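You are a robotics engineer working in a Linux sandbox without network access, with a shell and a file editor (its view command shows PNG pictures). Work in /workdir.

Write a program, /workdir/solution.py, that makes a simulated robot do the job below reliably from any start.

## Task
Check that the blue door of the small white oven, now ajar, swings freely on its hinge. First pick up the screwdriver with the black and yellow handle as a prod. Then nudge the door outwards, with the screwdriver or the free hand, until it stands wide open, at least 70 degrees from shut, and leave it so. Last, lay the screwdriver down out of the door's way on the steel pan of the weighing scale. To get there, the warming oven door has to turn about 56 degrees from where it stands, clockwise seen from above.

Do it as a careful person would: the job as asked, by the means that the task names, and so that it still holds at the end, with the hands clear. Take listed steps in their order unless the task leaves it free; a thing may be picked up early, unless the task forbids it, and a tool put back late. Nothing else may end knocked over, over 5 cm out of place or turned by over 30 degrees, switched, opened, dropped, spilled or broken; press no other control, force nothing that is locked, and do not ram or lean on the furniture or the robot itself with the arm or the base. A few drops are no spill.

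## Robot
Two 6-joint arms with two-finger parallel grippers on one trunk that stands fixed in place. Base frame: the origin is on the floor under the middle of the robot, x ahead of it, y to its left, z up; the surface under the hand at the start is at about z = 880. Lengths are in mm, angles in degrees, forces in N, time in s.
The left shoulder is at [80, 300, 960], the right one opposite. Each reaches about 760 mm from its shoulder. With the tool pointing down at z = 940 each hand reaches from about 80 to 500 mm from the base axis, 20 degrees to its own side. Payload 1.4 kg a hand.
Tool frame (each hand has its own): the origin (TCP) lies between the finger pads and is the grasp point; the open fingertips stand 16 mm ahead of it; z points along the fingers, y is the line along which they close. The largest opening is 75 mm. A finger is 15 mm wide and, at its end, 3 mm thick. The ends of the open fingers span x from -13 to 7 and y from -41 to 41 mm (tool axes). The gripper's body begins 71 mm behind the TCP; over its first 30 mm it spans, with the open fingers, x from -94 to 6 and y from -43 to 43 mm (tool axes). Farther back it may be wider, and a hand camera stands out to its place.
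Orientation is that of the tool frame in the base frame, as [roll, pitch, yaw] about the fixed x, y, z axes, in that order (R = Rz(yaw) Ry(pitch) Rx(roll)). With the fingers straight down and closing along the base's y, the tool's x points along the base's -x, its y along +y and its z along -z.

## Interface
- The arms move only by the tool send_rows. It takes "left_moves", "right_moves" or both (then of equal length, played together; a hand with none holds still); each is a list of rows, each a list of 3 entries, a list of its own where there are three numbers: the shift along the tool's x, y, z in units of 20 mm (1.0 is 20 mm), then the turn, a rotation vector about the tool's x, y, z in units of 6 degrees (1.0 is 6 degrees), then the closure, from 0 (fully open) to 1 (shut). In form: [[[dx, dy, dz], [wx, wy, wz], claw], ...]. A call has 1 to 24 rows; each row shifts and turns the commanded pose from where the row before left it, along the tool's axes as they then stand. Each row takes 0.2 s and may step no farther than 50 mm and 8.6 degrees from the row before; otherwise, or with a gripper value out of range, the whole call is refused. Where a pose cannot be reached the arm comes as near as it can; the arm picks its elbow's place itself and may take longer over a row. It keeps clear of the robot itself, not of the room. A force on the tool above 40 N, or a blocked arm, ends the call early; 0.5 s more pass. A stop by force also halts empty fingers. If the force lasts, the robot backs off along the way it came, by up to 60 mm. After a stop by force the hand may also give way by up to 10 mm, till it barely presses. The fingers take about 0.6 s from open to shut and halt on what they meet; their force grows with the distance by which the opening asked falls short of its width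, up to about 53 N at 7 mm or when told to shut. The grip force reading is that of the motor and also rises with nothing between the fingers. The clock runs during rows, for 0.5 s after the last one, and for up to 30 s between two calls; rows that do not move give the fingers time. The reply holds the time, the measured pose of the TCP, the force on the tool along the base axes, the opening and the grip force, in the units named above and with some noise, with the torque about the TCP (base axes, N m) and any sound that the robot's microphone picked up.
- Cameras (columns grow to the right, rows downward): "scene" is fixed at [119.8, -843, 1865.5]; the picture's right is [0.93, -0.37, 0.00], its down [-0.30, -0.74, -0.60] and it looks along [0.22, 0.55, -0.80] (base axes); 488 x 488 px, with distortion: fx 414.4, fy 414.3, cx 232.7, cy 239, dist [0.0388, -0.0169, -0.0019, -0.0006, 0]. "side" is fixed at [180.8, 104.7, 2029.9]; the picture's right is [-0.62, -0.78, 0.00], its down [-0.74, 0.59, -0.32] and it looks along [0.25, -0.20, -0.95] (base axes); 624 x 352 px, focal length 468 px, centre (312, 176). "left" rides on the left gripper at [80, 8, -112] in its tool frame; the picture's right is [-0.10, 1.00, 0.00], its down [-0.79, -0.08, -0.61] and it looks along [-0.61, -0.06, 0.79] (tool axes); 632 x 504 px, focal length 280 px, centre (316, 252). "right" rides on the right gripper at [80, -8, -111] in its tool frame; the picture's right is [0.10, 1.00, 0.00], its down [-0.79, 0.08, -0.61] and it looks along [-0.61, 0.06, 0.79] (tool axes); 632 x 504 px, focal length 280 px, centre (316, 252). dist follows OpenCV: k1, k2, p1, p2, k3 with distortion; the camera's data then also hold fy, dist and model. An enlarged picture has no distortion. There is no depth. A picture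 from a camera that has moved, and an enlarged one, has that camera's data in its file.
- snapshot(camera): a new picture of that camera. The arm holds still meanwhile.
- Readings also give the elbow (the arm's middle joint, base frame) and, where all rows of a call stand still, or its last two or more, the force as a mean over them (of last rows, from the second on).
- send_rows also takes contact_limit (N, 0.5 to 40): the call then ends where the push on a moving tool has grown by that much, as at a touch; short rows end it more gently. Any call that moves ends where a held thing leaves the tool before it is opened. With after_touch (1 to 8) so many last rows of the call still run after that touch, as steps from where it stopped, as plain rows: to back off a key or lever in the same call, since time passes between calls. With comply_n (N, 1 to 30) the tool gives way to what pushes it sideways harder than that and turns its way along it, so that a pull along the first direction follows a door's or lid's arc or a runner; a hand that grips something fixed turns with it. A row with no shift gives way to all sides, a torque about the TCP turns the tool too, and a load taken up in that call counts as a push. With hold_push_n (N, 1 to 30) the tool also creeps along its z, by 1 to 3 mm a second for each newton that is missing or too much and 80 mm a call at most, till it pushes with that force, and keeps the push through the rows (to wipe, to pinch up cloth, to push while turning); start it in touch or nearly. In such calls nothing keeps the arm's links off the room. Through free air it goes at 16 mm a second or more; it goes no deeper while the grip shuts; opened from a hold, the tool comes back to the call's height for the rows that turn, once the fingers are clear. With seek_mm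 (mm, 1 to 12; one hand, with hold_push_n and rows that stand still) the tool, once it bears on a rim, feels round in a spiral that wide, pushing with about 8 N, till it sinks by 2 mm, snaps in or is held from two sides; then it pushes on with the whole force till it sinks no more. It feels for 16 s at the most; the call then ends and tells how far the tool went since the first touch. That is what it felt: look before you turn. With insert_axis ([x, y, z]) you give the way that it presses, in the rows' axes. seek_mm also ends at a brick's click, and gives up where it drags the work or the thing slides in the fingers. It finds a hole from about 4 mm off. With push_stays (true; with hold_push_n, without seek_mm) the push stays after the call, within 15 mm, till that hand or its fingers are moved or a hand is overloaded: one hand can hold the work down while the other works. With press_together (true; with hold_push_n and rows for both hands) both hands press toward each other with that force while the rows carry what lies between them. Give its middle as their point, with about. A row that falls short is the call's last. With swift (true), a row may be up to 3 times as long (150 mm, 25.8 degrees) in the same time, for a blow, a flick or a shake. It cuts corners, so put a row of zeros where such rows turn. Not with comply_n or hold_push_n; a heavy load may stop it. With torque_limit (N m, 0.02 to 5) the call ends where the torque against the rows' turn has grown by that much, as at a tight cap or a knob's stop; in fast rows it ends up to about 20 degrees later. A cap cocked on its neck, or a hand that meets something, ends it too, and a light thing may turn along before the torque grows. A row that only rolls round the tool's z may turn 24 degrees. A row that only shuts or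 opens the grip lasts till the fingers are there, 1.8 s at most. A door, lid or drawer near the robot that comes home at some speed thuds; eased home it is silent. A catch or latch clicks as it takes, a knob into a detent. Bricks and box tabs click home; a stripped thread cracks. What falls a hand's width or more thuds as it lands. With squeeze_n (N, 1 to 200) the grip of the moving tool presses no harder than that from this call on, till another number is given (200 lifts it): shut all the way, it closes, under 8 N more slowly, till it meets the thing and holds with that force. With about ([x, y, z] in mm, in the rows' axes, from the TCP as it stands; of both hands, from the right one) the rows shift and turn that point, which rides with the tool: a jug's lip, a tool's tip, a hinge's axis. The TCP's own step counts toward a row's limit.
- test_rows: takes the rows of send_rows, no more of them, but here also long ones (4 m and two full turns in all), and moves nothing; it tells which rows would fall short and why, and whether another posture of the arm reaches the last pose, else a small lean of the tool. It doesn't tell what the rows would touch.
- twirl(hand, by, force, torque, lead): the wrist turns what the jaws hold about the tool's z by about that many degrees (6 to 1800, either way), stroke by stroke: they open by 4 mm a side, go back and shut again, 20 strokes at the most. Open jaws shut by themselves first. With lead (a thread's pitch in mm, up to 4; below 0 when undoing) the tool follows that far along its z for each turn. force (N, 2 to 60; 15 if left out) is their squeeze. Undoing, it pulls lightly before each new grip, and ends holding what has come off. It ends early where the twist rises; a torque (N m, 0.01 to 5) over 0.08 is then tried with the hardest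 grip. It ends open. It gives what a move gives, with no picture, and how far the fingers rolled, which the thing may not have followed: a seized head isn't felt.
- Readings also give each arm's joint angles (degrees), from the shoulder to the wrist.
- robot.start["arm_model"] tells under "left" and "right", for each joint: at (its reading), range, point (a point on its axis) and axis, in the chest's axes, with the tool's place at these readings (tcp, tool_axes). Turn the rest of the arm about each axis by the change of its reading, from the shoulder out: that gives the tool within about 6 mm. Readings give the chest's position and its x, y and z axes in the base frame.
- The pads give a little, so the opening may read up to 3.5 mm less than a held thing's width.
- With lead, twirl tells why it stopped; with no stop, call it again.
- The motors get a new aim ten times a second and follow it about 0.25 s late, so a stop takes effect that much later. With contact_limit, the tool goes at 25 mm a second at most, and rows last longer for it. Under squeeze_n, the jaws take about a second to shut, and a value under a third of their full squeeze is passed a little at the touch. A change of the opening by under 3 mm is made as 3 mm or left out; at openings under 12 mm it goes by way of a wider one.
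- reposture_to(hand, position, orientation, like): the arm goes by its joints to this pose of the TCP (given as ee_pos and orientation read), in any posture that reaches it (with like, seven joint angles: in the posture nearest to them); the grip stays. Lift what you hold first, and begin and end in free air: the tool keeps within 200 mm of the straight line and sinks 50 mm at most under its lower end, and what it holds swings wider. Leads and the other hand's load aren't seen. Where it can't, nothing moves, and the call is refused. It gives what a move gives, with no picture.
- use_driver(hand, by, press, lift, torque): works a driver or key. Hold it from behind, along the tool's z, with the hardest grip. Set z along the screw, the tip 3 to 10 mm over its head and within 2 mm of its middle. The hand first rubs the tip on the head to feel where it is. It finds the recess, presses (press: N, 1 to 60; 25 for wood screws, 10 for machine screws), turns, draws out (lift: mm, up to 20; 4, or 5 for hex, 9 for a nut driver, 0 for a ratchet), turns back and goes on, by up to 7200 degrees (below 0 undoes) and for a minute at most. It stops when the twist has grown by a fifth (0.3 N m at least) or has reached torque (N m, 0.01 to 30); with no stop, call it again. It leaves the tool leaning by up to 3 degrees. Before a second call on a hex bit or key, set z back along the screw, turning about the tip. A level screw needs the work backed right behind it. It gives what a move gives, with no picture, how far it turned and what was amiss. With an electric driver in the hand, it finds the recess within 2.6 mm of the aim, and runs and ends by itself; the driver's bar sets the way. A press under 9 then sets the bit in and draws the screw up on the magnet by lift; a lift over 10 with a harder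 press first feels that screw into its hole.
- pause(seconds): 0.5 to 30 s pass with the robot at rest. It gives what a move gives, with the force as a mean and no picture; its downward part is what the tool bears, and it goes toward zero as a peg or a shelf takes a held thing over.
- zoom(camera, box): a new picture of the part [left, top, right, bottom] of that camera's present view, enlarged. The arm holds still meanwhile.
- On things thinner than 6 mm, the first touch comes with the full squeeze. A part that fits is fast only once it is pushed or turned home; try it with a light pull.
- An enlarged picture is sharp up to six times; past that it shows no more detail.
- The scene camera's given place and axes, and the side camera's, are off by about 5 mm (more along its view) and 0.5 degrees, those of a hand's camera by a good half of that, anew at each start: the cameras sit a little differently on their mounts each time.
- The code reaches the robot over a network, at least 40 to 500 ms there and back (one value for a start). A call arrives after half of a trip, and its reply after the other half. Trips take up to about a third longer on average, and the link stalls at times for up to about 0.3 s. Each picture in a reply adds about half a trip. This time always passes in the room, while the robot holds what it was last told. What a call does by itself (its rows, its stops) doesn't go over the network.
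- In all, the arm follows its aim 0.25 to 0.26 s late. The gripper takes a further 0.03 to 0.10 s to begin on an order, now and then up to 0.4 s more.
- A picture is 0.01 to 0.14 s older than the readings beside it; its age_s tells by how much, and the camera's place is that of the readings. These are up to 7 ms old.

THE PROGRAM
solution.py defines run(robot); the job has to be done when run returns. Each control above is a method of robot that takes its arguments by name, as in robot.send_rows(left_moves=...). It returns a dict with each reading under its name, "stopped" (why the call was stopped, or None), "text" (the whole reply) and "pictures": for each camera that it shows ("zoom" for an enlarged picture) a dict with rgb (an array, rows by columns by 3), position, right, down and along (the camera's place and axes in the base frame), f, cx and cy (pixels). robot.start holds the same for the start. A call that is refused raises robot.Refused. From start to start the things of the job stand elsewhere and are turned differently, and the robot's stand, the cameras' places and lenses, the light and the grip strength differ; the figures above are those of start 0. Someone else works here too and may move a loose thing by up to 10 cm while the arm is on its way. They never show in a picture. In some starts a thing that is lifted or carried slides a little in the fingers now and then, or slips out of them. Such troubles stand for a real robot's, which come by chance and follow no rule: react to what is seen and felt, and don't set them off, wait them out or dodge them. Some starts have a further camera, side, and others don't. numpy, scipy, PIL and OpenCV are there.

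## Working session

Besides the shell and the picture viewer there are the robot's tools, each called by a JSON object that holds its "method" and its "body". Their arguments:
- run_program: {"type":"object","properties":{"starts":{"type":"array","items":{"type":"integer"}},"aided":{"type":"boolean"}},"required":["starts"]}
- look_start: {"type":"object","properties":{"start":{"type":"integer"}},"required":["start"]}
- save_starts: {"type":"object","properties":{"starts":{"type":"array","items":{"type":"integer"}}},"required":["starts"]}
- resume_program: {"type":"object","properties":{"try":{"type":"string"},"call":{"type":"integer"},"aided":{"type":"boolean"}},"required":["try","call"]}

Start 0 reads:
t: 0.0
left_ee_pos: [399.4, 299.5, 885.8]
left_orientation: [-179.5, 0.6, 179.8]
left_ft_force: [-0.2, 0.2, -0.3]
left_wrist_torque: [0.0, -0.03, -0.02]
left_grip_width: 75.0
left_grip_force: 0.0
left_joint angles: [-0.1, 26.6, 0.0, 93.1, 59.7, 89.5, -0.3]
left_elbow: [198.0, 300.2, 1196.0]
right_ee_pos: [182.6, -523.5, 980.2]
right_orientation: [179.2, -0.4, 179.9]
right_ft_force: [1.0, 0.5, -0.6]
right_wrist_torque: [0.0, -0.04, 0.01]
right_grip_width: 75.0
right_grip_force: 0.0
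right_joint angles: [-53.4, 2.2, 0.0, 102.4, 76.2, 89.8, -53.2]
right_elbow: [78.1, -324.0, 1224.0]
chest position: [-0.0, 0.1, 959.9]
chest axes: [[1.0, 0.0, 0.0], [0.0, 1.0, 0.0], [0.0, 0.0, 1.0]]
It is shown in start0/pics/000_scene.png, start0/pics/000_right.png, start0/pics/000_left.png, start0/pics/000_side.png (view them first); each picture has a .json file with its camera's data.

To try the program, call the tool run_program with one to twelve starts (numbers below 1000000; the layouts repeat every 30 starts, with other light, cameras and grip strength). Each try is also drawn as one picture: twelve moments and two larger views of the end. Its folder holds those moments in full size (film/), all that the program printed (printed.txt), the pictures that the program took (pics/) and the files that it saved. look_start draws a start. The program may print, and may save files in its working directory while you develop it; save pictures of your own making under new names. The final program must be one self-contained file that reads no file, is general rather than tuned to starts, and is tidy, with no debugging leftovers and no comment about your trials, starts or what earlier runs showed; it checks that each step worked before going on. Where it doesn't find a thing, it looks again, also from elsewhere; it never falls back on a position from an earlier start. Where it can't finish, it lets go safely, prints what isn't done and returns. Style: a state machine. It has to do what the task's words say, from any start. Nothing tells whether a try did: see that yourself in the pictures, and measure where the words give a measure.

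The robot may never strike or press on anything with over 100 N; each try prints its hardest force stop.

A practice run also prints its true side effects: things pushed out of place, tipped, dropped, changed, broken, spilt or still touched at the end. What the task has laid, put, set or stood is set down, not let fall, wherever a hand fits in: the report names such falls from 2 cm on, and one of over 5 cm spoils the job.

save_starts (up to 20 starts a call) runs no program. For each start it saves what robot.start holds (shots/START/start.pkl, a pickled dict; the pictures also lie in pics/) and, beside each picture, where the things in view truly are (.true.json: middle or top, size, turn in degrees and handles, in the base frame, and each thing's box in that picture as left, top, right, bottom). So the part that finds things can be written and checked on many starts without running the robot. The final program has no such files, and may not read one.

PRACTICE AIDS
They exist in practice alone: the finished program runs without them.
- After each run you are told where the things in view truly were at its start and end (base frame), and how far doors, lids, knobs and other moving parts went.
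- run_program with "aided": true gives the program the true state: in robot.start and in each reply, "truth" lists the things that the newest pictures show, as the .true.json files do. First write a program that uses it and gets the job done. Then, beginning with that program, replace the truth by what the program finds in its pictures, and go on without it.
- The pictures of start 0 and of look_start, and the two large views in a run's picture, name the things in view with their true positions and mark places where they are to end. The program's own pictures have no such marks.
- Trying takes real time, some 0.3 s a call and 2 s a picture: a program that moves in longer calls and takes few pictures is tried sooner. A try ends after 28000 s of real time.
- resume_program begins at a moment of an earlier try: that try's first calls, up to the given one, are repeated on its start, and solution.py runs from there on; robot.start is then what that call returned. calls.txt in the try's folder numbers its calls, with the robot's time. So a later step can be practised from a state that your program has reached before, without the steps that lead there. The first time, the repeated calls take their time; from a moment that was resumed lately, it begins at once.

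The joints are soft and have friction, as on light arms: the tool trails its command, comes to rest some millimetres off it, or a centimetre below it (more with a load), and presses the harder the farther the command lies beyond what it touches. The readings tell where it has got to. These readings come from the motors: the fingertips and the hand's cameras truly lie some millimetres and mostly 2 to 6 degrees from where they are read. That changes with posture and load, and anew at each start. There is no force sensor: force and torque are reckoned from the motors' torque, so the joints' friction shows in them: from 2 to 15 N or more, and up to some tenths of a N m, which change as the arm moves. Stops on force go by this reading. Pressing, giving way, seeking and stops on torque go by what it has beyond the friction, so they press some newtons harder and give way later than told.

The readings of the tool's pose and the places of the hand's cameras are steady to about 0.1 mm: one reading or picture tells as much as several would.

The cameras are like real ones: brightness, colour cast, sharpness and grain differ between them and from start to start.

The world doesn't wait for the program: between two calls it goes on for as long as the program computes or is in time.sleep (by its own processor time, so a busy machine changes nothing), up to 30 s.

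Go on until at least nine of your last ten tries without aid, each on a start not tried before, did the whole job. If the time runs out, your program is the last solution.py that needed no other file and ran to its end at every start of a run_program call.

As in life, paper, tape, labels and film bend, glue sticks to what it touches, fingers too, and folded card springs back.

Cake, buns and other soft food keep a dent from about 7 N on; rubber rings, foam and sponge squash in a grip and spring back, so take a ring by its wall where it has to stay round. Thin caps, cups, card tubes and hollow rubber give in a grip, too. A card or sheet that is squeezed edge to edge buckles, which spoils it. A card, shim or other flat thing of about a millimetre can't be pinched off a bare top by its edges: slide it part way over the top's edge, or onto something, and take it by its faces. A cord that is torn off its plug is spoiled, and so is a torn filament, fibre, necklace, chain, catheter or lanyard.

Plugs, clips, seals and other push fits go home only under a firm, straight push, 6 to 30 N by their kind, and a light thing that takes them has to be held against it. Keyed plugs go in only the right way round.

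```bash
cd /workdir; ls -laR . | head -50; cat start0/pics/*.json; nproc; free -g; python3 -c "import cv2, scipy, numpy, sys; print(cv2.__version__, scipy.__version__, numpy.__version__, sys.version)"; pip list 2>/dev/null
```

```text
.:
total 16
drwxr-xr-x  4 agent agent 4096 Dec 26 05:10 .
drwxr-xr-x 22 root  root  4096 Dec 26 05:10 ..
drwxr-xr-x  2 agent agent 4096 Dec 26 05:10 pics
drwxr-xr-x  3 agent agent 4096 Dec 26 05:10 start0

./pics:
total 8
drwxr-xr-x 2 agent agent 4096 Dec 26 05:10 .
drwxr-xr-x 4 agent agent 4096 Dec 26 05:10 ..

./start0:
total 12
drwxr-xr-x 3 agent agent 4096 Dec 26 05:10 .
drwxr-xr-x 4 agent agent 4096 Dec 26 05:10 ..
drwxr-xr-x 2 agent agent 4096 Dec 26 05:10 pics

./start0/pics:
total 1460
drwxr-xr-x 2 agent agent   4096 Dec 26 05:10 .
drwxr-xr-x 3 agent agent   4096 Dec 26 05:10 ..
-rw-r--r-- 1 agent agent    196 Jan  1  1970 000_left.json
-rw-r--r-- 1 agent agent 365996 Jan  1  1970 000_left.png
-rw-r--r-- 1 agent agent    194 Jan  1  1970 000_right.json
-rw-r--r-- 1 agent agent 449732 Jan  1  1970 000_right.png
-rw-r--r-- 1 agent agent    277 Jan  1  1970 000_scene.json
-rw-r--r-- 1 agent agent 311804 Jan  1  1970 000_scene.png
-rw-r--r-- 1 agent agent    197 Jan  1  1970 000_side.json
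-rw-r--r-- 1 agent agent 334365 Jan  1  1970 000_side.png
{"position": [319.3, 308.6, 997.0], "right": [0.1013, 0.9948, -0.0068], "down": [0.7797, -0.0751, 0.6217], "along": [0.618, -0.0682, -0.7832], "f": 279.6, "cx": 316.0, "cy": 252.0, "age_s": 0.039}{"position": [103.3, -531.4, 1092.5], "right": [-0.0956, 0.9954, 0.014], "down": [0.7902, 0.0673, 0.6092], "along": [0.6054, 0.0693, -0.793], "f": 279.6, "cx": 316.0, "cy": 252.0, "age_s": 0.05}{"position": [119.8, -843.0, 1865.5], "right": [0.9274, -0.3742, 0.0], "down": [-0.3003, -0.7442, -0.5966], "along": [0.2232, 0.5533, -0.8025], "f": 414.4, "cx": 232.7, "cy": 239.0, "fy": 414.3, "dist": [0.0388, -0.0169, -0.0019, -0.0006, 0], "model": "radial", "age_s": 0.088}{"position": [180.8, 104.7, 2029.9], "right": [-0.6202, -0.7845, 0.0], "down": [-0.7444, 0.5885, -0.3155], "along": [0.2475, -0.1956, -0.9489], "f": 467.7, "cx": 312.0, "cy": 176.0, "age_s": 0.076}2
               total        used        free      shared  buff/cache   available
Mem:               3           0           3           0           0           3
Swap:              0           0           0
4.12.0 1.16.1 2.3.5 3.13.15 (main, Aug  5 2026, 12:25:43) [GCC 15.3.0]
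```

View /workdir/start0/pics/000_scene.png

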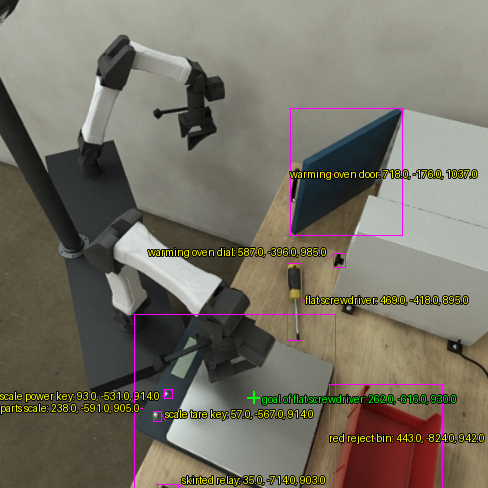

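View /workdir/start0/pics/000_side.png

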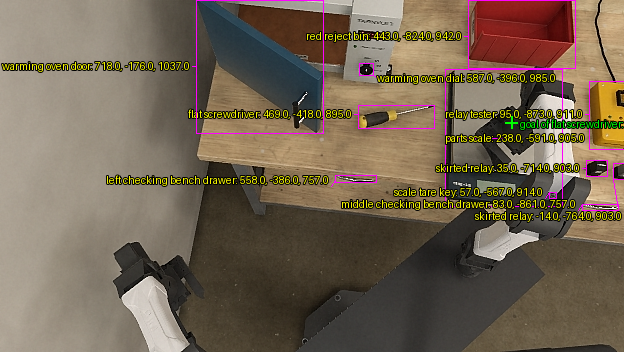

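View /workdir/start0/pics/000_left.png

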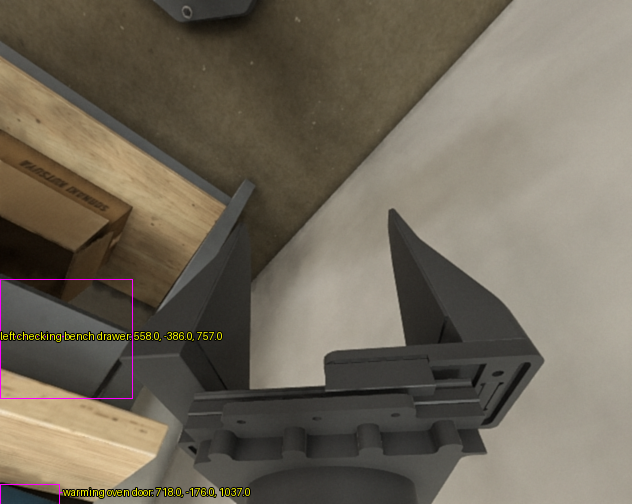

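View /workdir/start0/pics/000_right.png

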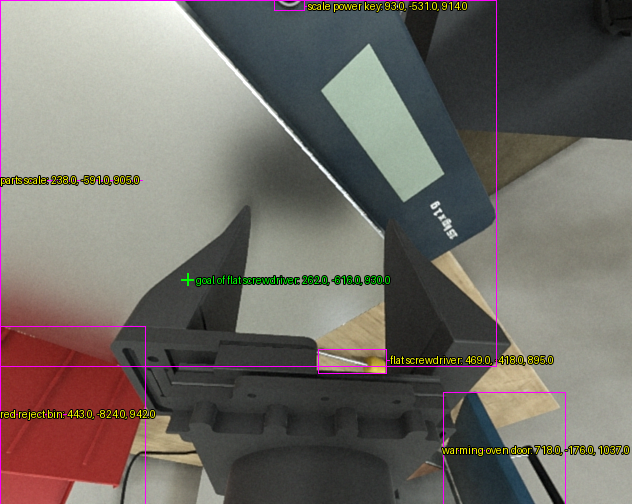

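{"method": "save_starts", "body": {"starts": [0,1,2,3,4,5,6,7,8,9,10,11,12,13,14,15,16,17,18,19]}}

```text
shots/0: start.pkl, pics/000_scene.true.json, pics/000_right.true.json, pics/000_left.true.json, pics/000_side.true.json
shots/1: start.pkl, pics/000_scene.true.json, pics/000_right.true.json, pics/000_left.true.json, pics/000_side.true.json
shots/2: start.pkl, pics/000_scene.true.json, pics/000_right.true.json, pics/000_left.true.json, pics/000_side.true.json
shots/3: start.pkl, pics/000_scene.true.json, pics/000_right.true.json, pics/000_left.true.json, pics/000_side.true.json
shots/4: start.pkl, pics/000_scene.true.json, pics/000_right.true.json, pics/000_left.true.json, pics/000_side.true.json
shots/5: start.pkl, pics/000_scene.true.json, pics/000_right.true.json, pics/000_left.true.json, pics/000_side.true.json
shots/6: start.pkl, pics/000_scene.true.json, pics/000_right.true.json, pics/000_left.true.json, pics/000_side.true.json
shots/7: start.pkl, pics/000_scene.true.json, pics/000_right.true.json, pics/000_left.true.json, pics/000_side.true.json
shots/8: start.pkl, pics/000_scene.true.json, pics/000_right.true.json, pics/000_left.true.json, pics/000_side.true.json
shots/9: start.pkl, pics/000_scene.true.json, pics/000_right.true.json, pics/000_left.true.json, pics/000_side.true.json
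shots/10: start.pkl, pics/000_scene.true.json, pics/000_right.true.json, pics/000_left.true.json, pics/000_side.true.json
shots/11: start.pkl, pics/000_scene.true.json, pics/000_right.true.json, pics/000_left.true.json, pics/000_side.true.json
shots/12: start.pkl, pics/000_scene.true.json, pics/000_right.true.json, pics/000_left.true.json, pics/000_side.true.json
shots/13: start.pkl, pics/000_scene.true.json, pics/000_right.true.json, pics/000_left.true.json, pics/000_side.true.json
shots/14: start.pkl, pics/000_scene.true.json, pics/000_right.true.json, pics/000_left.true.json, pics/000_side.true.json
shots/15: start.pkl, pics/000_scene.true.json, pics/000_right.true.json, pics/000_left.true.json, pics/000_side.true.json
shots/16: start.pkl, pics/000_scene.true.json, pics/000_right.true.json, pics/000_left.true.json, pics/000_side.true.json
shots/17: start.pkl, pics/000_scene.true.json, pics/000_right.true.json, pics/000_left.true.json, pics/000_side.true.json
shots/18: start.pkl, pics/000_scene.true.json, pics/000_right.true.json, pics/000_left.true.json, pics/000_side.true.json
shots/19: start.pkl, pics/000_scene.true.json, pics/000_right.true.json, pics/000_left.true.json, pics/000_side.true.json
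```

```bash
cd /workdir; ls -R shots | head -40; cat shots/0/pics/*.true.json
```

```text
shots:
0
1
10
11
12
13
14
15
16
17
18
19
2
3
4
5
6
7
8
9

shots/0:
pics
start.pkl

shots/0/pics:
000_left.json
000_left.png
000_left.true.json
000_right.json
000_right.png
000_right.true.json
000_scene.json
000_scene.png
000_scene.true.json
000_side.json
000_side.png
000_side.true.json

{"time_s": 0.0, "things": [{"name": "flat screwdriver", "centre": [469.0, -418.0, 895.0], "size": [214.0, 34.0, 31.0], "yaw": -112.0, "tilt": 0, "foot_top_z": [880.0, 911.0], "handles": [[492.0, -362.0, 895.0]]}, {"name": "warming oven door", "centre": [718.0, -176.0, 1037.0], "handles": [[575.0, -164.0, 1035.0]], "moves": "turns", "axis": [0.0, 0.0, -1.0], "pivot": [882.0, -133.0, 895.0], "now": 30.0, "shut_open": [0.0, 100.0], "box": [0, 484, 59, 504]}, {"name": "parts scale pan", "top": [262.0, -616.0, 930.0], "size": [270.0, 280.0], "yaw": 135.0}, {"name": "scale power key", "centre": [93.0, -531.0, 914.0], "handles": [[93.0, -531.0, 915.0]], "moves": "slides", "axis": [0.0, 0.0, -1.0], "now": -0.0, "shut_open": [0.0, 2.0]}, {"name": "parts scale", "centre": [238.0, -591.0, 905.0], "size": [360.0, 300.0, 50.0], "yaw": 135.0, "tilt": 0, "foot_top_z": [880.0, 930.0]}, {"name": "scale tare key", "centre": [57.0, -567.0, 914.0], "handles": [[57.0, -567.0, 915.0]], "moves": "slides", "axis": [0.0, 0.0, -1.0], "now": -0.0, "shut_open": [0.0, 2.0]}, {"name": "skirted relay", "centre": [35.0, -714.0, 903.0], "size": [28.0, 28.0, 46.0], "yaw": 135.0, "tilt": 0, "foot_top_z": [880.0, 926.0]}, {"name": "skirted relay", "centre": [-14.0, -764.0, 903.0], "size": [28.0, 28.0, 46.0], "yaw": 135.0, "tilt": 0, "foot_top_z": [880.0, 926.0]}, {"name": "relay tester", "centre": [95.0, -873.0, 911.0], "size": [170.0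, 130.0, 62.0], "yaw": 135.0, "tilt": 0, "foot_top_z": [880.0, 942.0]}, {"name": "red reject bin", "centre": [443.0, -824.0, 942.0], "size": [150.0, 235.0, 125.0], "yaw": 135.0, "tilt": 0, "foot_top_z": [880.0, 1005.0], "handles": [[524.0, -744.0, 945.0]]}, {"name": "warming oven dial", "centre": [587.0, -396.0, 985.0], "handles": [[585.0, -394.0, 985.0]], "moves": "turns", "axis": [0.71, -0.71, 0.0], "pivot": [597.0, -406.0, 985.0], "now": 0.0, "shut_open": [0.0, 135.0]}, {"name": "middle checking bench drawer", "centre": [83.0, -861.0, 757.0], "handles": [[-59.0, -718.0, 778.0]], "moves": "slides", "axis": [-0.71, 0.71, 0.0], "now": 0.0, "shut_open": [0.0, 465.0]}, {"name": "left checking bench drawer", "centre": [558.0, -386.0, 757.0], "handles": [[416.0, -243.0, 778.0]], "moves": "slides", "axis": [-0.71, 0.71, 0.0], "now": 0.0, "shut_open": [0.0, 465.0], "box": [0, 279, 132, 398]}]}{"time_s": 0.0, "things": [{"name": "flat screwdriver", "centre": [469.0, -418.0, 895.0], "size": [214.0, 34.0, 31.0], "yaw": -112.0, "tilt": 0, "foot_top_z": [880.0, 911.0], "handles": [[492.0, -362.0, 895.0]], "box": [318, 349, 386, 373]}, {"name": "warming oven door", "centre": [718.0, -176.0, 1037.0], "handles": [[575.0, -164.0, 1035.0]], "moves": "turns", "axis": [0.0, 0.0, -1.0], "pivot": [882.0, -133.0, 895.0], "now": 30.0, "shut_open": [0.0, 100.0], "box": [443, 392, 565, 504]}, {"name": "parts scale pan", "top": [262.0, -616.0, 930.0], "size": [270.0, 280.0], "yaw": 135.0}, {"name": "scale power key", "centre": [93.0, -531.0, 914.0], "handles": [[93.0, -531.0, 915.0]], "moves": "slides", "axis": [0.0, 0.0, -1.0], "now": -0.0, "shut_open": [0.0, 2.0], "box": [274, 0, 304, 10]}, {"name": "parts scale", "centre": [238.0, -591.0, 905.0], "size": [360.0, 300.0, 50.0], "yaw": 135.0, "tilt":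 0, "foot_top_z": [880.0, 930.0], "box": [0, 0, 496, 366]}, {"name": "scale tare key", "centre": [57.0, -567.0, 914.0], "handles": [[57.0, -567.0, 915.0]], "moves": "slides", "axis": [0.0, 0.0, -1.0], "now": -0.0, "shut_open": [0.0, 2.0]}, {"name": "skirted relay", "centre": [35.0, -714.0, 903.0], "size": [28.0, 28.0, 46.0], "yaw": 135.0, "tilt": 0, "foot_top_z": [880.0, 926.0]}, {"name": "skirted relay", "centre": [-14.0, -764.0, 903.0], "size": [28.0, 28.0, 46.0], "yaw": 135.0, "tilt": 0, "foot_top_z": [880.0, 926.0]}, {"name": "relay tester", "centre": [95.0, -873.0, 911.0], "size": [170.0, 130.0, 62.0], "yaw": 135.0, "tilt": 0, "foot_top_z": [880.0, 942.0]}, {"name": "red reject bin", "centre": [443.0, -824.0, 942.0], "size": [150.0, 235.0, 125.0], "yaw": 135.0, "tilt": 0, "foot_top_z": [880.0, 1005.0], "handles": [[524.0, -744.0, 945.0]], "box": [0, 326, 145, 504]}, {"name": "warming oven dial", "centre": [587.0, -396.0, 985.0], "handles": [[585.0, -394.0, 985.0]], "moves": "turns", "axis": [0.71, -0.71, 0.0], "pivot": [597.0, -406.0, 985.0], "now": 0.0, "shut_open": [0.0, 135.0]}, {"name": "middle checking bench drawer", "centre": [83.0, -861.0, 757.0], "handles": [[-59.0, -718.0, 778.0]], "moves": "slides", "axis": [-0.71, 0.71, 0.0], "now": 0.0, "shut_open": [0.0, 465.0]}, {"name": "left checking bench drawer", "centre": [558.0, -386.0, 757.0], "handles": [[416.0, -243.0, 778.0]], "moves": "slides", "axis": [-0.71, 0.71, 0.0], "now": 0.0, "shut_open": [0.0, 465.0]}]}{"time_s": 0.0, "things": [{"name": "flat screwdriver", "centre": [469.0, -418.0, 895.0], "size": [214.0, 34.0, 31.0], "yaw": -112.0, "tilt": 0, "foot_top_z": [880.0, 911.0], "handles": [[492.0, -362.0, 895.0]], "box": [287, 263, 301, 340]}, {"name": "warming oven door", "centre": [718.0, -176.0, 1037.0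], "handles": [[575.0, -164.0, 1035.0]], "moves": "turns", "axis": [0.0, 0.0, -1.0], "pivot": [882.0, -133.0, 895.0], "now": 30.0, "shut_open": [0.0, 100.0], "box": [290, 108, 402, 235]}, {"name": "parts scale pan", "top": [262.0, -616.0, 930.0], "size": [270.0, 280.0], "yaw": 135.0}, {"name": "scale power key", "centre": [93.0, -531.0, 914.0], "handles": [[93.0, -531.0, 915.0]], "moves": "slides", "axis": [0.0, 0.0, -1.0], "now": -0.0, "shut_open": [0.0, 2.0], "box": [164, 389, 172, 398]}, {"name": "parts scale", "centre": [238.0, -591.0, 905.0], "size": [360.0, 300.0, 50.0], "yaw": 135.0, "tilt": 0, "foot_top_z": [880.0, 930.0], "box": [134, 314, 335, 496]}, {"name": "scale tare key", "centre": [57.0, -567.0, 914.0], "handles": [[57.0, -567.0, 915.0]], "moves": "slides", "axis": [0.0, 0.0, -1.0], "now": -0.0, "shut_open": [0.0, 2.0], "box": [153, 411, 161, 421]}, {"name": "skirted relay", "centre": [35.0, -714.0, 903.0], "size": [28.0, 28.0, 46.0], "yaw": 135.0, "tilt": 0, "foot_top_z": [880.0, 926.0], "box": [157, 484, 178, 496]}, {"name": "skirted relay", "centre": [-14.0, -764.0, 903.0], "size": [28.0, 28.0, 46.0], "yaw": 135.0, "tilt": 0, "foot_top_z": [880.0, 926.0]}, {"name": "relay tester", "centre": [95.0, -873.0, 911.0], "size": [170.0, 130.0, 62.0], "yaw": 135.0, "tilt": 0, "foot_top_z": [880.0, 942.0]}, {"name": "red reject bin", "centre": [443.0, -824.0, 942.0], "size": [150.0, 235.0, 125.0], "yaw": 135.0, "tilt": 0, "foot_top_z": [880.0, 1005.0], "handles": [[524.0, -744.0, 945.0]], "box": [329, 384, 442, 496]}, {"name": "warming oven dial", "centre": [587.0, -396.0, 985.0], "handles": [[585.0, -394.0, 985.0]], "moves": "turns", "axis": [0.71, -0.71, 0.0], "pivot": [597.0, -406.0, 985.0], "now": 0.0, "shut_open": [0.0, 135.0], "box": [333, 253, 345, 267]},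 {"name": "middle checking bench drawer", "centre": [83.0, -861.0, 757.0], "handles": [[-59.0, -718.0, 778.0]], "moves": "slides", "axis": [-0.71, 0.71, 0.0], "now": 0.0, "shut_open": [0.0, 465.0]}, {"name": "left checking bench drawer", "centre": [558.0, -386.0, 757.0], "handles": [[416.0, -243.0, 778.0]], "moves": "slides", "axis": [-0.71, 0.71, 0.0], "now": 0.0, "shut_open": [0.0, 465.0]}]}{"time_s": 0.0, "things": [{"name": "flat screwdriver", "centre": [469.0, -418.0, 895.0], "size": [214.0, 34.0, 31.0], "yaw": -112.0, "tilt": 0, "foot_top_z": [880.0, 911.0], "handles": [[492.0, -362.0, 895.0]], "box": [358, 105, 434, 128]}, {"name": "warming oven door", "centre": [718.0, -176.0, 1037.0], "handles": [[575.0, -164.0, 1035.0]], "moves": "turns", "axis": [0.0, 0.0, -1.0], "pivot": [882.0, -133.0, 895.0], "now": 30.0, "shut_open": [0.0, 100.0], "box": [196, 0, 323, 133]}, {"name": "parts scale pan", "top": [262.0, -616.0, 930.0], "size": [270.0, 280.0], "yaw": 135.0}, {"name": "scale power key", "centre": [93.0, -531.0, 914.0], "handles": [[93.0, -531.0, 915.0]], "moves": "slides", "axis": [0.0, 0.0, -1.0], "now": -0.0, "shut_open": [0.0, 2.0]}, {"name": "parts scale", "centre": [238.0, -591.0, 905.0], "size": [360.0, 300.0, 50.0], "yaw": 135.0, "tilt": 0, "foot_top_z": [880.0, 930.0], "box": [445, 69, 562, 206]}, {"name": "scale tare key", "centre": [57.0, -567.0, 914.0], "handles": [[57.0, -567.0, 915.0]], "moves": "slides", "axis": [0.0, 0.0, -1.0], "now": -0.0, "shut_open": [0.0, 2.0], "box": [549, 192, 556, 198]}, {"name": "skirted relay", "centre": [35.0, -714.0, 903.0], "size": [28.0, 28.0, 46.0], "yaw": 135.0, "tilt": 0, "foot_top_z": [880.0, 926.0], "box": [586, 160, 607, 176]}, {"name": "skirted relay", "centre": [-14.0, -764.0, 903.0], "size": [28.0, 28.0, 46.0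], "yaw": 135.0, "tilt": 0, "foot_top_z": [880.0, 926.0], "box": [613, 163, 624, 179]}, {"name": "relay tester", "centre": [95.0, -873.0, 911.0], "size": [170.0, 130.0, 62.0], "yaw": 135.0, "tilt": 0, "foot_top_z": [880.0, 942.0], "box": [589, 81, 624, 149]}, {"name": "red reject bin", "centre": [443.0, -824.0, 942.0], "size": [150.0, 235.0, 125.0], "yaw": 135.0, "tilt": 0, "foot_top_z": [880.0, 1005.0], "handles": [[524.0, -744.0, 945.0]], "box": [468, 0, 575, 68]}, {"name": "warming oven dial", "centre": [587.0, -396.0, 985.0], "handles": [[585.0, -394.0, 985.0]], "moves": "turns", "axis": [0.71, -0.71, 0.0], "pivot": [597.0, -406.0, 985.0], "now": 0.0, "shut_open": [0.0, 135.0], "box": [359, 63, 373, 75]}, {"name": "middle checking bench drawer", "centre": [83.0, -861.0, 757.0], "handles": [[-59.0, -718.0, 778.0]], "moves": "slides", "axis": [-0.71, 0.71, 0.0], "now": 0.0, "shut_open": [0.0, 465.0], "box": [582, 204, 618, 210]}, {"name": "left checking bench drawer", "centre": [558.0, -386.0, 757.0], "handles": [[416.0, -243.0, 778.0]], "moves": "slides", "axis": [-0.71, 0.71, 0.0], "now": 0.0, "shut_open": [0.0, 465.0], "box": [335, 175, 376, 182]}]}
```

{"method": "save_starts", "body": {"starts": [20,21,22,23,24,25,26,27,28,29,30,31,32,33,34,35,36,37,38,39]}}

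```text
shots/20: start.pkl, pics/000_scene.true.json, pics/000_right.true.json, pics/000_left.true.json, pics/000_side.true.json
shots/21: start.pkl, pics/000_scene.true.json, pics/000_right.true.json, pics/000_left.true.json, pics/000_side.true.json
shots/22: start.pkl, pics/000_scene.true.json, pics/000_right.true.json, pics/000_left.true.json, pics/000_side.true.json
shots/23: start.pkl, pics/000_scene.true.json, pics/000_right.true.json, pics/000_left.true.json, pics/000_side.true.json
shots/24: start.pkl, pics/000_scene.true.json, pics/000_right.true.json, pics/000_left.true.json, pics/000_side.true.json
shots/25: start.pkl, pics/000_scene.true.json, pics/000_right.true.json, pics/000_left.true.json, pics/000_side.true.json
shots/26: start.pkl, pics/000_scene.true.json, pics/000_right.true.json, pics/000_left.true.json, pics/000_side.true.json
shots/27: start.pkl, pics/000_scene.true.json, pics/000_right.true.json, pics/000_left.true.json, pics/000_side.true.json
shots/28: start.pkl, pics/000_scene.true.json, pics/000_right.true.json, pics/000_left.true.json, pics/000_side.true.json
shots/29: start.pkl, pics/000_scene.true.json, pics/000_right.true.json, pics/000_left.true.json, pics/000_side.true.json
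shots/30: start.pkl, pics/000_scene.true.json, pics/000_right.true.json, pics/000_left.true.json, pics/000_side.true.json
shots/31: start.pkl, pics/000_scene.true.json, pics/000_right.true.json, pics/000_left.true.json, pics/000_side.true.json
shots/32: start.pkl, pics/000_scene.true.json, pics/000_right.true.json, pics/000_left.true.json, pics/000_side.true.json
shots/33: start.pkl, pics/000_scene.true.json, pics/000_right.true.json, pics/000_left.true.json, pics/000_side.true.json
shots/34: start.pkl, pics/000_scene.true.json, pics/000_right.true.json, pics/000_left.true.json, pics/000_side.true.json
shots/35: start.pkl, pics/000_scene.true.json, pics/000_right.true.json, pics/000_left.true.json, pics/000_side.true.json
shots/36: start.pkl, pics/000_scene.true.json, pics/000_right.true.json, pics/000_left.true.json, pics/000_side.true.json
shots/37: start.pkl, pics/000_scene.true.json, pics/000_right.true.json, pics/000_left.true.json, pics/000_side.true.json
shots/38: start.pkl, pics/000_scene.true.json, pics/000_right.true.json, pics/000_left.true.json, pics/000_side.true.json
shots/39: start.pkl, pics/000_scene.true.json, pics/000_right.true.json, pics/000_left.true.json, pics/000_side.true.json
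```

```bash
cd /workdir; mkdir -p dev view; cat > dev/common.py <<'E'
import pickle, json, glob, os, numpy as np, cv2
def load(s):
    return pickle.load(open(f'/workdir/shots/{s}/start.pkl','rb'))
def truth(s):
    return json.load(open(f'/workdir/shots/{s}/pics/000_scene.true.json'))['things']
def thing(T,n):
    for t in T:
        if t['name']==n: return t
def montage(ims, cols, size=None):
    if size: ims=[cv2.resize(i,size,interpolation=cv2.INTER_AREA) for i in ims]
    h=max(i.shape[0] for i in ims); w=max(i.shape[1] for i in ims)
    rows=(len(ims)+cols-1)//cols
    M=np.zeros((rows*h,cols*w,3),np.uint8)
    for k,i in enumerate(ims):
        M[(k//cols)*h:(k//cols)*h+i.shape[0],(k%cols)*w:(k%cols)*w+i.shape[1]]=i
    return M
def save(name,rgb): cv2.imwrite('/workdir/view/'+name,np.ascontiguousarray(rgb[...,::-1]))
E
cd dev; python3 -c "
from common import *
import pprint
d=load(0)
for k,v in d.items():
    if k=='pictures':
        for c,p in v.items(): print(c,{a:(b if a!='rgb' else b.shape) for a,b in p.items()})
    else: print(k,':',v)
for s in range(40):
    d=load(s);T=truth(s)
    sd=thing(T,'flat screwdriver');do=thing(T,'warming oven door');pan=thing(T,'parts scale pan')
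    print(s,list(d['pictures']),d['left_ee_pos'],d['right_ee_pos'])
    print('   ',sd and (sd['centre'],sd['yaw'],sd['size']),do and (do['pivot'],do['centre'],do['now'],do['axis'],do['shut_open']),pan and (pan['top'],pan['yaw'],pan['size']))
"
```

```text
stopped : None
text : t: 0.0
left_ee_pos: [399.4, 299.5, 885.8]
left_orientation: [-179.5, 0.6, 179.8]
left_ft_force: [-0.2, 0.2, -0.3]
left_wrist_torque: [0.0, -0.03, -0.02]
left_grip_width: 75.0
left_grip_force: 0.0
left_joint angles: [-0.1, 26.6, 0.0, 93.1, 59.7, 89.5, -0.3]
left_elbow: [198.0, 300.2, 1196.0]
right_ee_pos: [182.6, -523.5, 980.2]
right_orientation: [179.2, -0.4, 179.9]
right_ft_force: [1.0, 0.5, -0.6]
right_wrist_torque: [0.0, -0.04, 0.01]
right_grip_width: 75.0
right_grip_force: 0.0
right_joint angles: [-53.4, 2.2, 0.0, 102.4, 76.2, 89.8, -53.2]
right_elbow: [78.1, -324.0, 1224.0]
chest position: [-0.0, 0.1, 959.9]
chest axes: [[1.0, 0.0, 0.0], [0.0, 1.0, 0.0], [0.0, 0.0, 1.0]]
t : 0.0
left_ee_pos : [399.4, 299.5, 885.8]
left_orientation : [-179.5, 0.6, 179.8]
left_ft_force : [-0.2, 0.2, -0.3]
left_wrist_torque : [0.0, -0.03, -0.02]
left_grip_width : 75.0
left_grip_force : 0.0
left_joint angles : [-0.1, 26.6, 0.0, 93.1, 59.7, 89.5, -0.3]
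left_elbow : [198.0, 300.2, 1196.0]
right_ee_pos : [182.6, -523.5, 980.2]
right_orientation : [179.2, -0.4, 179.9]
right_ft_force : [1.0, 0.5, -0.6]
right_wrist_torque : [0.0, -0.04, 0.01]
right_grip_width : 75.0
right_grip_force : 0.0
right_joint angles : [-53.4, 2.2, 0.0, 102.4, 76.2, 89.8, -53.2]
right_elbow : [78.1, -324.0, 1224.0]
chest position : [-0.0, 0.1, 959.9]
chest axes : [[1.0, 0.0, 0.0], [0.0, 1.0, 0.0], [0.0, 0.0, 1.0]]
scene {'position': array([ 119.8, -843. , 1865.5]), 'right': array([ 0.9274, -0.3742,  0.    ]), 'down': array([-0.3003, -0.7442, -0.5966]), 'along': array([ 0.2232,  0.5533, -0.8025]), 'f': 414.4, 'cx': 232.7, 'cy': 239.0, 'fy': 414.3, 'dist': array([ 0.0388, -0.0169, -0.0019, -0.0006,  0.    ]), 'model': 'radial', 'age_s': 0.088, 'rgb': (488, 488, 3)}
right {'position': array([ 103.3, -531.4, 1092.5]), 'right': array([-0.0956,  0.9954,  0.014 ]), 'down': array([0.7902, 0.0673, 0.6092]), 'along': array([ 0.6054,  0.0693, -0.793 ]), 'f': 279.6, 'cx': 316.0, 'cy': 252.0, 'age_s': 0.05, 'rgb': (504, 632, 3)}
left {'position': array([319.3, 308.6, 997. ]), 'right': array([ 0.1013,  0.9948, -0.0068]), 'down': array([ 0.7797, -0.0751,  0.6217]), 'along': array([ 0.618 , -0.0682, -0.7832]), 'f': 279.6, 'cx': 316.0, 'cy': 252.0, 'age_s': 0.039, 'rgb': (504, 632, 3)}
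side {'position': array([ 180.8,  104.7, 2029.9]), 'right': array([-0.6202, -0.7845,  0.    ]), 'down': array([-0.7444,  0.5885, -0.3155]), 'along': array([ 0.2475, -0.1956, -0.9489]), 'f': 467.7, 'cx': 312.0, 'cy': 176.0, 'age_s': 0.076, 'rgb': (352, 624, 3)}
arm_model : {'left': {'at': [-0.1, 26.64, 0.0, 93.1, 59.68, 89.54, -0.32], 'range': [[-148.0, 173.0], [-88.0, 118.0], [0.0, 0.0], [2.0, 175.0], [-88.0, 88.0], [2.0, 178.0], [-118.0, 118.0]], 'point': [[60.0, 300.0, -40.9], [80.0, 300.0, 0.0], [80.0, 300.0, 0.0], [198.4, 300.2, 236.0], [440.9, 300.6, 166.5], [481.1, 300.7, 92.9], [442.0, 300.4, 57.2]], 'axis': [[0.0, 0.0, -1.0], [-0.0017, 1.0, 0.0], [0.0, 0.0, 0.0], [-0.0017, 1.0, 0.0], [-0.0017, 1.0, 0.0], [1.0, 0.0017, 0.01], [-0.01, 0.0079, 0.9999]], 'slides': [False, False, False, False, False, False, False], 'tcp': [399.3, 299.5, -74.2], 'tool_axes': [[-0.9999, 0.0039, -0.01], [0.004, 1.0, -0.0079], [0.01, -0.0079, -0.9999]]}, 'right': {'at': [-53.38, 2.24, 0.0, 102.37, 76.24, 89.81, -53.25], 'range': [[-148.0, 173.0], [-88.0, 118.0], [0.0, 0.0], [2.0, 175.0], [-88.0, 88.0], [2.0, 178.0], [-118.0, 118.0]], 'point': [[60.0, -300.0, -40.9], [72.0, -316.0, 0.0], [72.0, -316.0, 0.0], [78.1, -324.3, 263.8], [228.6, -526.8, 260.1], [251.4, -557.6, 185.5], [227.7, -525.4, 150.8]], 'axis': [[0.0, 0.0, 1.0], [0.8026, 0.5965, 0.0], [0.0, 0.0, 0.0], [0.8026, 0.5965, 0.0], [0.8026, 0.5965, 0.0], [-0.5964, 0.8025, 0.0149], [-0.0062, 0.0139, -0.9999]], 'slides': [False, False, False, False, False, False, False], 'tcp': [182.8, -523.5, 20.1], 'tool_axes': [[-1.0, 0.0023, 0.0062], [0.0024, 0.9999, 0.0139], [-0.0062, 0.0139, -0.9999]]}}
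0 ['scene', 'right', 'left', 'side'] [399.4, 299.5, 885.8] [182.6, -523.5, 980.2]
    ([469.0, -418.0, 895.0], -112.0, [214.0, 34.0, 31.0]) ([882.0, -133.0, 895.0], [718.0, -176.0, 1037.0], 30.0, [0.0, 0.0, -1.0], [0.0, 100.0]) ([262.0, -616.0, 930.0], 135.0, [270.0, 280.0])
1 ['scene', 'right', 'left', 'side'] [394.3, 299.7, 888.8] [197.2, -516.2, 984.1]
    ([511.0, -401.0, 895.0], -124.0, [214.0, 34.0, 31.0]) ([918.0, -98.0, 895.0], [753.0, -141.0, 1037.0], 30.0, [0.0, 0.0, -1.0], [0.0, 100.0]) ([342.0, -625.0, 930.0], 135.0, [270.0, 280.0])
2 ['scene', 'right', 'left', 'side'] [397.9, 300.3, 884.8] [205.5, -513.6, 974.0]
    ([541.0, -312.0, 895.0], -27.0, [214.0, 34.0, 31.0]) ([918.0, -98.0, 895.0], [753.0, -141.0, 1037.0], 30.0, [0.0, 0.0, -1.0], [0.0, 100.0]) ([325.0, -608.0, 930.0], 135.0, [270.0, 280.0])
3 ['scene', 'right', 'left', 'side'] [397.1, 297.4, 885.0] [199.0, -515.9, 979.5]
    ([473.0, -320.0, 895.0], -59.0, [214.0, 34.0, 31.0]) ([918.0, -98.0, 895.0], [753.0, -141.0, 1037.0], 30.0, [0.0, 0.0, -1.0], [0.0, 100.0]) ([400.0, -682.0, 930.0], 135.0, [270.0, 280.0])
4 ['scene', 'right', 'left', 'side'] [398.0, 300.9, 885.2] [175.5, -527.0, 980.5]
    ([457.0, -451.0, 895.0], -43.0, [214.0, 34.0, 31.0]) ([882.0, -133.0, 895.0], [718.0, -176.0, 1037.0], 30.0, [0.0, 0.0, -1.0], [0.0, 100.0]) ([313.0, -666.0, 930.0], 135.0, [270.0, 280.0])
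5 ['scene', 'right', 'left', 'side'] [397.6, 299.9, 885.2] [397.4, -300.2, 884.2]
    ([609.0, 98.0, 895.0], -104.0, [214.0, 34.0, 31.0]) ([718.0, 480.0, 895.0], [632.0, 333.0, 1037.0], 30.0, [0.0, 0.0, -1.0], [0.0, 100.0]) ([735.0, -261.0, 930.0], -180.0, [270.0, 280.0])
6 ['scene', 'right', 'left', 'side'] [398.0, 300.4, 885.1] [176.9, -534.2, 983.6]
    ([436.0, -413.0, 895.0], -167.0, [214.0, 34.0, 31.0]) ([918.0, -168.0, 895.0], [753.0, -212.0, 1037.0], 30.0, [0.0, 0.0, -1.0], [0.0, 100.0]) ([308.0, -661.0, 930.0], 135.0, [270.0, 280.0])
7 ['scene', 'right', 'left', 'side'] [394.6, 297.3, 889.0] [193.0, -519.4, 980.6]
    ([470.0, -354.0, 895.0], 44.0, [214.0, 34.0, 31.0]) ([918.0, -98.0, 895.0], [753.0, -141.0, 1037.0], 30.0, [0.0, 0.0, -1.0], [0.0, 100.0]) ([410.0, -693.0, 930.0], 135.0, [270.0, 280.0])
8 ['scene', 'right', 'left', 'side'] [398.7, 300.4, 885.0] [156.9, -533.5, 983.4]
    ([374.0, -473.0, 895.0], -47.0, [214.0, 34.0, 31.0]) ([847.0, -168.0, 895.0], [683.0, -212.0, 1037.0], 30.0, [0.0, 0.0, -1.0], [0.0, 100.0]) ([232.0, -656.0, 930.0], 135.0, [270.0, 280.0])
9 ['scene', 'right', 'left', 'side'] [397.7, 302.5, 884.8] [200.4, -514.5, 978.9]
    ([578.0, -363.0, 895.0], 24.0, [214.0, 34.0, 31.0]) ([918.0, -98.0, 895.0], [753.0, -141.0, 1037.0], 30.0, [0.0, 0.0, -1.0], [0.0, 100.0]) ([405.0, -634.0, 930.0], 135.0, [270.0, 280.0])
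10 ['scene', 'right', 'left', 'side'] [398.0, 298.9, 884.8] [180.2, -524.7, 980.0]
    ([446.0, -385.0, 895.0], 109.0, [214.0, 34.0, 31.0]) ([882.0, -133.0, 895.0], [718.0, -176.0, 1037.0], 30.0, [0.0, 0.0, -1.0], [0.0, 100.0]) ([304.0, -658.0, 930.0], 135.0, [270.0, 280.0])
11 ['scene', 'right', 'left', 'side'] [399.4, 301.4, 885.9] [200.3, -514.8, 985.7]
    ([513.0, -324.0, 895.0], -111.0, [214.0, 34.0, 31.0]) ([918.0, -98.0, 895.0], [753.0, -141.0, 1037.0], 30.0, [0.0, 0.0, -1.0], [0.0, 100.0]) ([360.0, -643.0, 930.0], 135.0, [270.0, 280.0])
12 ['scene', 'right', 'left', 'side'] [249.2, 314.2, 880.9] [241.8, -303.2, 874.2]
    ([450.0, -306.0, 895.0], -114.0, [214.0, 34.0, 31.0]) ([918.0, -98.0, 895.0], [753.0, -141.0, 1037.0], 30.0, [0.0, 0.0, -1.0], [0.0, 100.0]) ([307.0, -595.0, 930.0], 134.0, [270.0, 280.0])
13 ['scene', 'right', 'left', 'side'] [397.9, 299.9, 885.5] [193.5, -526.1, 983.5]
    ([520.0, -420.0, 895.0], -139.0, [214.0, 34.0, 31.0]) ([953.0, -133.0, 895.0], [789.0, -176.0, 1037.0], 30.0, [0.0, 0.0, -1.0], [0.0, 100.0]) ([328.0, -611.0, 930.0], 135.0, [270.0, 280.0])
14 ['scene', 'right', 'left', 'side'] [398.0, 299.8, 885.0] [296.4, -244.8, 884.3]
    ([517.0, -234.0, 895.0], -37.0, [214.0, 34.0, 31.0]) ([953.0, -62.0, 895.0], [789.0, -106.0, 1037.0], 30.0, [0.0, 0.0, -1.0], [0.0, 100.0]) ([385.0, -598.0, 930.0], 135.0, [270.0, 280.0])
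15 ['scene', 'right', 'left', 'side'] [397.4, 300.5, 884.8] [169.5, -529.2, 984.0]
    ([487.0, -392.0, 895.0], -7.0, [214.0, 34.0, 31.0]) ([847.0, -168.0, 895.0], [683.0, -212.0, 1037.0], 30.0, [0.0, 0.0, -1.0], [0.0, 100.0]) ([223.0, -647.0, 930.0], 135.0, [270.0, 280.0])
16 ['scene', 'right', 'left', 'side'] [393.6, 300.1, 888.2] [193.3, -518.6, 979.3]
    ([541.0, -426.0, 895.0], -131.0, [214.0, 34.0, 31.0]) ([918.0, -98.0, 895.0], [753.0, -141.0, 1037.0], 30.0, [0.0, 0.0, -1.0], [0.0, 100.0]) ([406.0, -689.0, 930.0], 135.0, [270.0, 280.0])
17 ['scene', 'right', 'left', 'side'] [400.0, 301.0, 888.8] [186.3, -521.4, 979.8]
    ([467.0, -326.0, 895.0], 117.0, [214.0, 34.0, 31.0]) ([882.0, -133.0, 895.0], [718.0, -176.0, 1037.0], 30.0, [0.0, 0.0, -1.0], [0.0, 100.0]) ([367.0, -672.0, 930.0], 135.0, [270.0, 280.0])
18 ['scene', 'right', 'left', 'side'] [397.2, 299.4, 885.0] [192.2, -522.6, 983.9]
    ([486.0, -378.0, 895.0], 60.0, [214.0, 34.0, 31.0]) ([953.0, -133.0, 895.0], [789.0, -176.0, 1037.0], 30.0, [0.0, 0.0, -1.0], [0.0, 100.0]) ([328.0, -611.0, 930.0], 135.0, [270.0, 280.0])
19 ['scene', 'right', 'left', 'side'] [397.5, 301.6, 886.0] [163.3, -535.3, 985.0]
    ([408.0, -438.0, 895.0], -154.0, [214.0, 34.0, 31.0]) ([847.0, -168.0, 895.0], [683.0, -212.0, 1037.0], 30.0, [0.0, 0.0, -1.0], [0.0, 100.0]) ([226.0, -651.0, 930.0], 135.0, [270.0, 280.0])
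20 ['scene', 'right', 'left', 'side'] [239.7, 311.4, 872.1] [239.7, -303.9, 872.8]
    ([519.0, -308.0, 895.0], -17.0, [214.0, 34.0, 31.0]) ([918.0, -98.0, 895.0], [753.0, -141.0, 1037.0], 30.0, [0.0, 0.0, -1.0], [0.0, 100.0]) ([307.0, -595.0, 930.0], 134.0, [270.0, 280.0])
21 ['scene', 'right', 'left', 'side'] [396.4, 302.3, 887.8] [301.3, -245.4, 884.7]
    ([595.0, -251.0, 895.0], -168.0, [214.0, 34.0, 31.0]) ([953.0, -62.0, 895.0], [789.0, -106.0, 1037.0], 30.0, [0.0, 0.0, -1.0], [0.0, 100.0]) ([373.0, -585.0, 930.0], 135.0, [270.0, 280.0])
22 ['scene', 'right', 'left', 'side'] [398.9, 300.1, 884.8] [185.9, -524.7, 982.1]
    ([581.0, -392.0, 895.0], 33.0, [214.0, 34.0, 31.0]) ([882.0, -133.0, 895.0], [718.0, -176.0, 1037.0], 30.0, [0.0, 0.0, -1.0], [0.0, 100.0]) ([362.0, -677.0, 930.0], 135.0, [270.0, 280.0])
23 ['scene', 'right', 'left', 'side'] [397.0, 302.5, 884.8] [189.2, -520.5, 980.4]
    ([480.0, -306.0, 895.0], -35.0, [214.0, 34.0, 31.0]) ([882.0, -133.0, 895.0], [718.0, -176.0, 1037.0], 30.0, [0.0, 0.0, -1.0], [0.0, 100.0]) ([362.0, -677.0, 930.0], 135.0, [270.0, 280.0])
24 ['scene', 'right', 'left', 'side'] [397.7, 302.4, 884.7] [160.4, -532.6, 980.1]
    ([405.0, -453.0, 895.0], 166.0, [214.0, 34.0, 31.0]) ([847.0, -168.0, 895.0], [683.0, -212.0, 1037.0], 30.0, [0.0, 0.0, -1.0], [0.0, 100.0]) ([264.0, -689.0, 930.0], 135.0, [270.0, 280.0])
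25 ['scene', 'right', 'left', 'side'] [395.8, 299.5, 885.3] [183.9, -523.0, 969.8]
    ([467.0, -364.0, 895.0], 70.0, [214.0, 34.0, 31.0]) ([882.0, -133.0, 895.0], [718.0, -176.0, 1037.0], 30.0, [0.0, 0.0, -1.0], [0.0, 100.0]) ([281.0, -634.0, 930.0], 135.0, [270.0, 280.0])
26 ['scene', 'right', 'left', 'side'] [395.6, 302.5, 888.1] [159.0, -533.3, 980.0]
    ([445.0, -407.0, 895.0], -29.0, [214.0, 34.0, 31.0]) ([812.0, -204.0, 895.0], [647.0, -247.0, 1037.0], 30.0, [0.0, 0.0, -1.0], [0.0, 100.0]) ([228.0, -723.0, 930.0], 135.0, [270.0, 280.0])
27 ['scene', 'right', 'left', 'side'] [396.8, 297.3, 885.7] [205.4, -512.3, 980.2]
    ([571.0, -306.0, 895.0], -39.0, [214.0, 34.0, 31.0]) ([918.0, -98.0, 895.0], [753.0, -141.0, 1037.0], 30.0, [0.0, 0.0, -1.0], [0.0, 100.0]) ([402.0, -637.0, 930.0], 135.0, [270.0, 280.0])
28 ['scene', 'right', 'left', 'side'] [398.0, 299.7, 885.1] [193.2, -523.0, 983.5]
    ([553.0, -383.0, 895.0], -132.0, [214.0, 34.0, 31.0]) ([953.0, -133.0, 895.0], [789.0, -176.0, 1037.0], 30.0, [0.0, 0.0, -1.0], [0.0, 100.0]) ([349.0, -631.0, 930.0], 135.0, [270.0, 280.0])
29 ['scene', 'right', 'left', 'side'] [396.9, 300.1, 884.2] [171.7, -528.9, 979.8]
    ([463.0, -480.0, 895.0], -70.0, [214.0, 34.0, 31.0]) ([882.0, -133.0, 895.0], [718.0, -176.0, 1037.0], 30.0, [0.0, 0.0, -1.0], [0.0, 100.0]) ([370.0, -723.0, 930.0], 135.0, [270.0, 280.0])
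30 ['scene', 'right', 'left', 'side'] [399.2, 302.8, 885.5] [180.7, -524.2, 984.9]
    ([469.0, -418.0, 895.0], -112.0, [214.0, 34.0, 31.0]) ([882.0, -133.0, 895.0], [718.0, -176.0, 1037.0], 30.0, [0.0, 0.0, -1.0], [0.0, 100.0]) ([262.0, -616.0, 930.0], 135.0, [270.0, 280.0])
31 ['scene', 'right', 'left', 'side'] [394.1, 297.8, 889.1] [198.2, -519.4, 989.3]
    ([511.0, -401.0, 895.0], -124.0, [214.0, 34.0, 31.0]) ([918.0, -98.0, 895.0], [753.0, -141.0, 1037.0], 30.0, [0.0, 0.0, -1.0], [0.0, 100.0]) ([342.0, -625.0, 930.0], 135.0, [270.0, 280.0])
32 ['scene', 'right', 'left', 'side'] [397.9, 300.1, 884.8] [205.3, -513.5, 973.8]
    ([541.0, -312.0, 895.0], -27.0, [214.0, 34.0, 31.0]) ([918.0, -98.0, 895.0], [753.0, -141.0, 1037.0], 30.0, [0.0, 0.0, -1.0], [0.0, 100.0]) ([325.0, -608.0, 930.0], 135.0, [270.0, 280.0])
33 ['scene', 'right', 'left', 'side'] [397.5, 297.4, 884.9] [199.0, -515.7, 979.7]
    ([473.0, -320.0, 895.0], -59.0, [214.0, 34.0, 31.0]) ([918.0, -98.0, 895.0], [753.0, -141.0, 1037.0], 30.0, [0.0, 0.0, -1.0], [0.0, 100.0]) ([400.0, -682.0, 930.0], 135.0, [270.0, 280.0])
34 ['scene', 'right', 'left', 'side'] [398.3, 301.0, 885.2] [176.8, -526.0, 980.7]
    ([457.0, -451.0, 895.0], -43.0, [214.0, 34.0, 31.0]) ([882.0, -133.0, 895.0], [718.0, -176.0, 1037.0], 30.0, [0.0, 0.0, -1.0], [0.0, 100.0]) ([313.0, -666.0, 930.0], 135.0, [270.0, 280.0])
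35 ['scene', 'right', 'left', 'side'] [397.3, 302.9, 884.9] [397.3, -302.8, 884.4]
    ([609.0, 98.0, 895.0], -104.0, [214.0, 34.0, 31.0]) ([718.0, 480.0, 895.0], [632.0, 333.0, 1037.0], 30.0, [0.0, 0.0, -1.0], [0.0, 100.0]) ([735.0, -261.0, 930.0], -180.0, [270.0, 280.0])
36 ['scene', 'right', 'left', 'side'] [398.1, 302.8, 885.2] [174.3, -530.6, 984.9]
    ([436.0, -413.0, 895.0], -167.0, [214.0, 34.0, 31.0]) ([918.0, -168.0, 895.0], [753.0, -212.0, 1037.0], 30.0, [0.0, 0.0, -1.0], [0.0, 100.0]) ([308.0, -661.0, 930.0], 135.0, [270.0, 280.0])
37 ['scene', 'right', 'left', 'side'] [393.7, 297.6, 888.4] [194.6, -517.9, 980.4]
    ([470.0, -354.0, 895.0], 44.0, [214.0, 34.0, 31.0]) ([918.0, -98.0, 895.0], [753.0, -141.0, 1037.0], 30.0, [0.0, 0.0, -1.0], [0.0, 100.0]) ([410.0, -693.0, 930.0], 135.0, [270.0, 280.0])
38 ['scene', 'right', 'left', 'side'] [399.0, 300.3, 885.2] [157.2, -534.5, 980.3]
    ([374.0, -473.0, 895.0], -47.0, [214.0, 34.0, 31.0]) ([847.0, -168.0, 895.0], [683.0, -212.0, 1037.0], 30.0, [0.0, 0.0, -1.0], [0.0, 100.0]) ([232.0, -656.0, 930.0], 135.0, [270.0, 280.0])
39 ['scene', 'right', 'left', 'side'] [397.8, 299.0, 884.5] [200.5, -514.5, 978.9]
    ([578.0, -363.0, 895.0], 24.0, [214.0, 34.0, 31.0]) ([918.0, -98.0, 895.0], [753.0, -141.0, 1037.0], 30.0, [0.0, 0.0, -1.0], [0.0, 100.0]) ([405.0, -634.0, 930.0], 135.0, [270.0, 280.0])
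```

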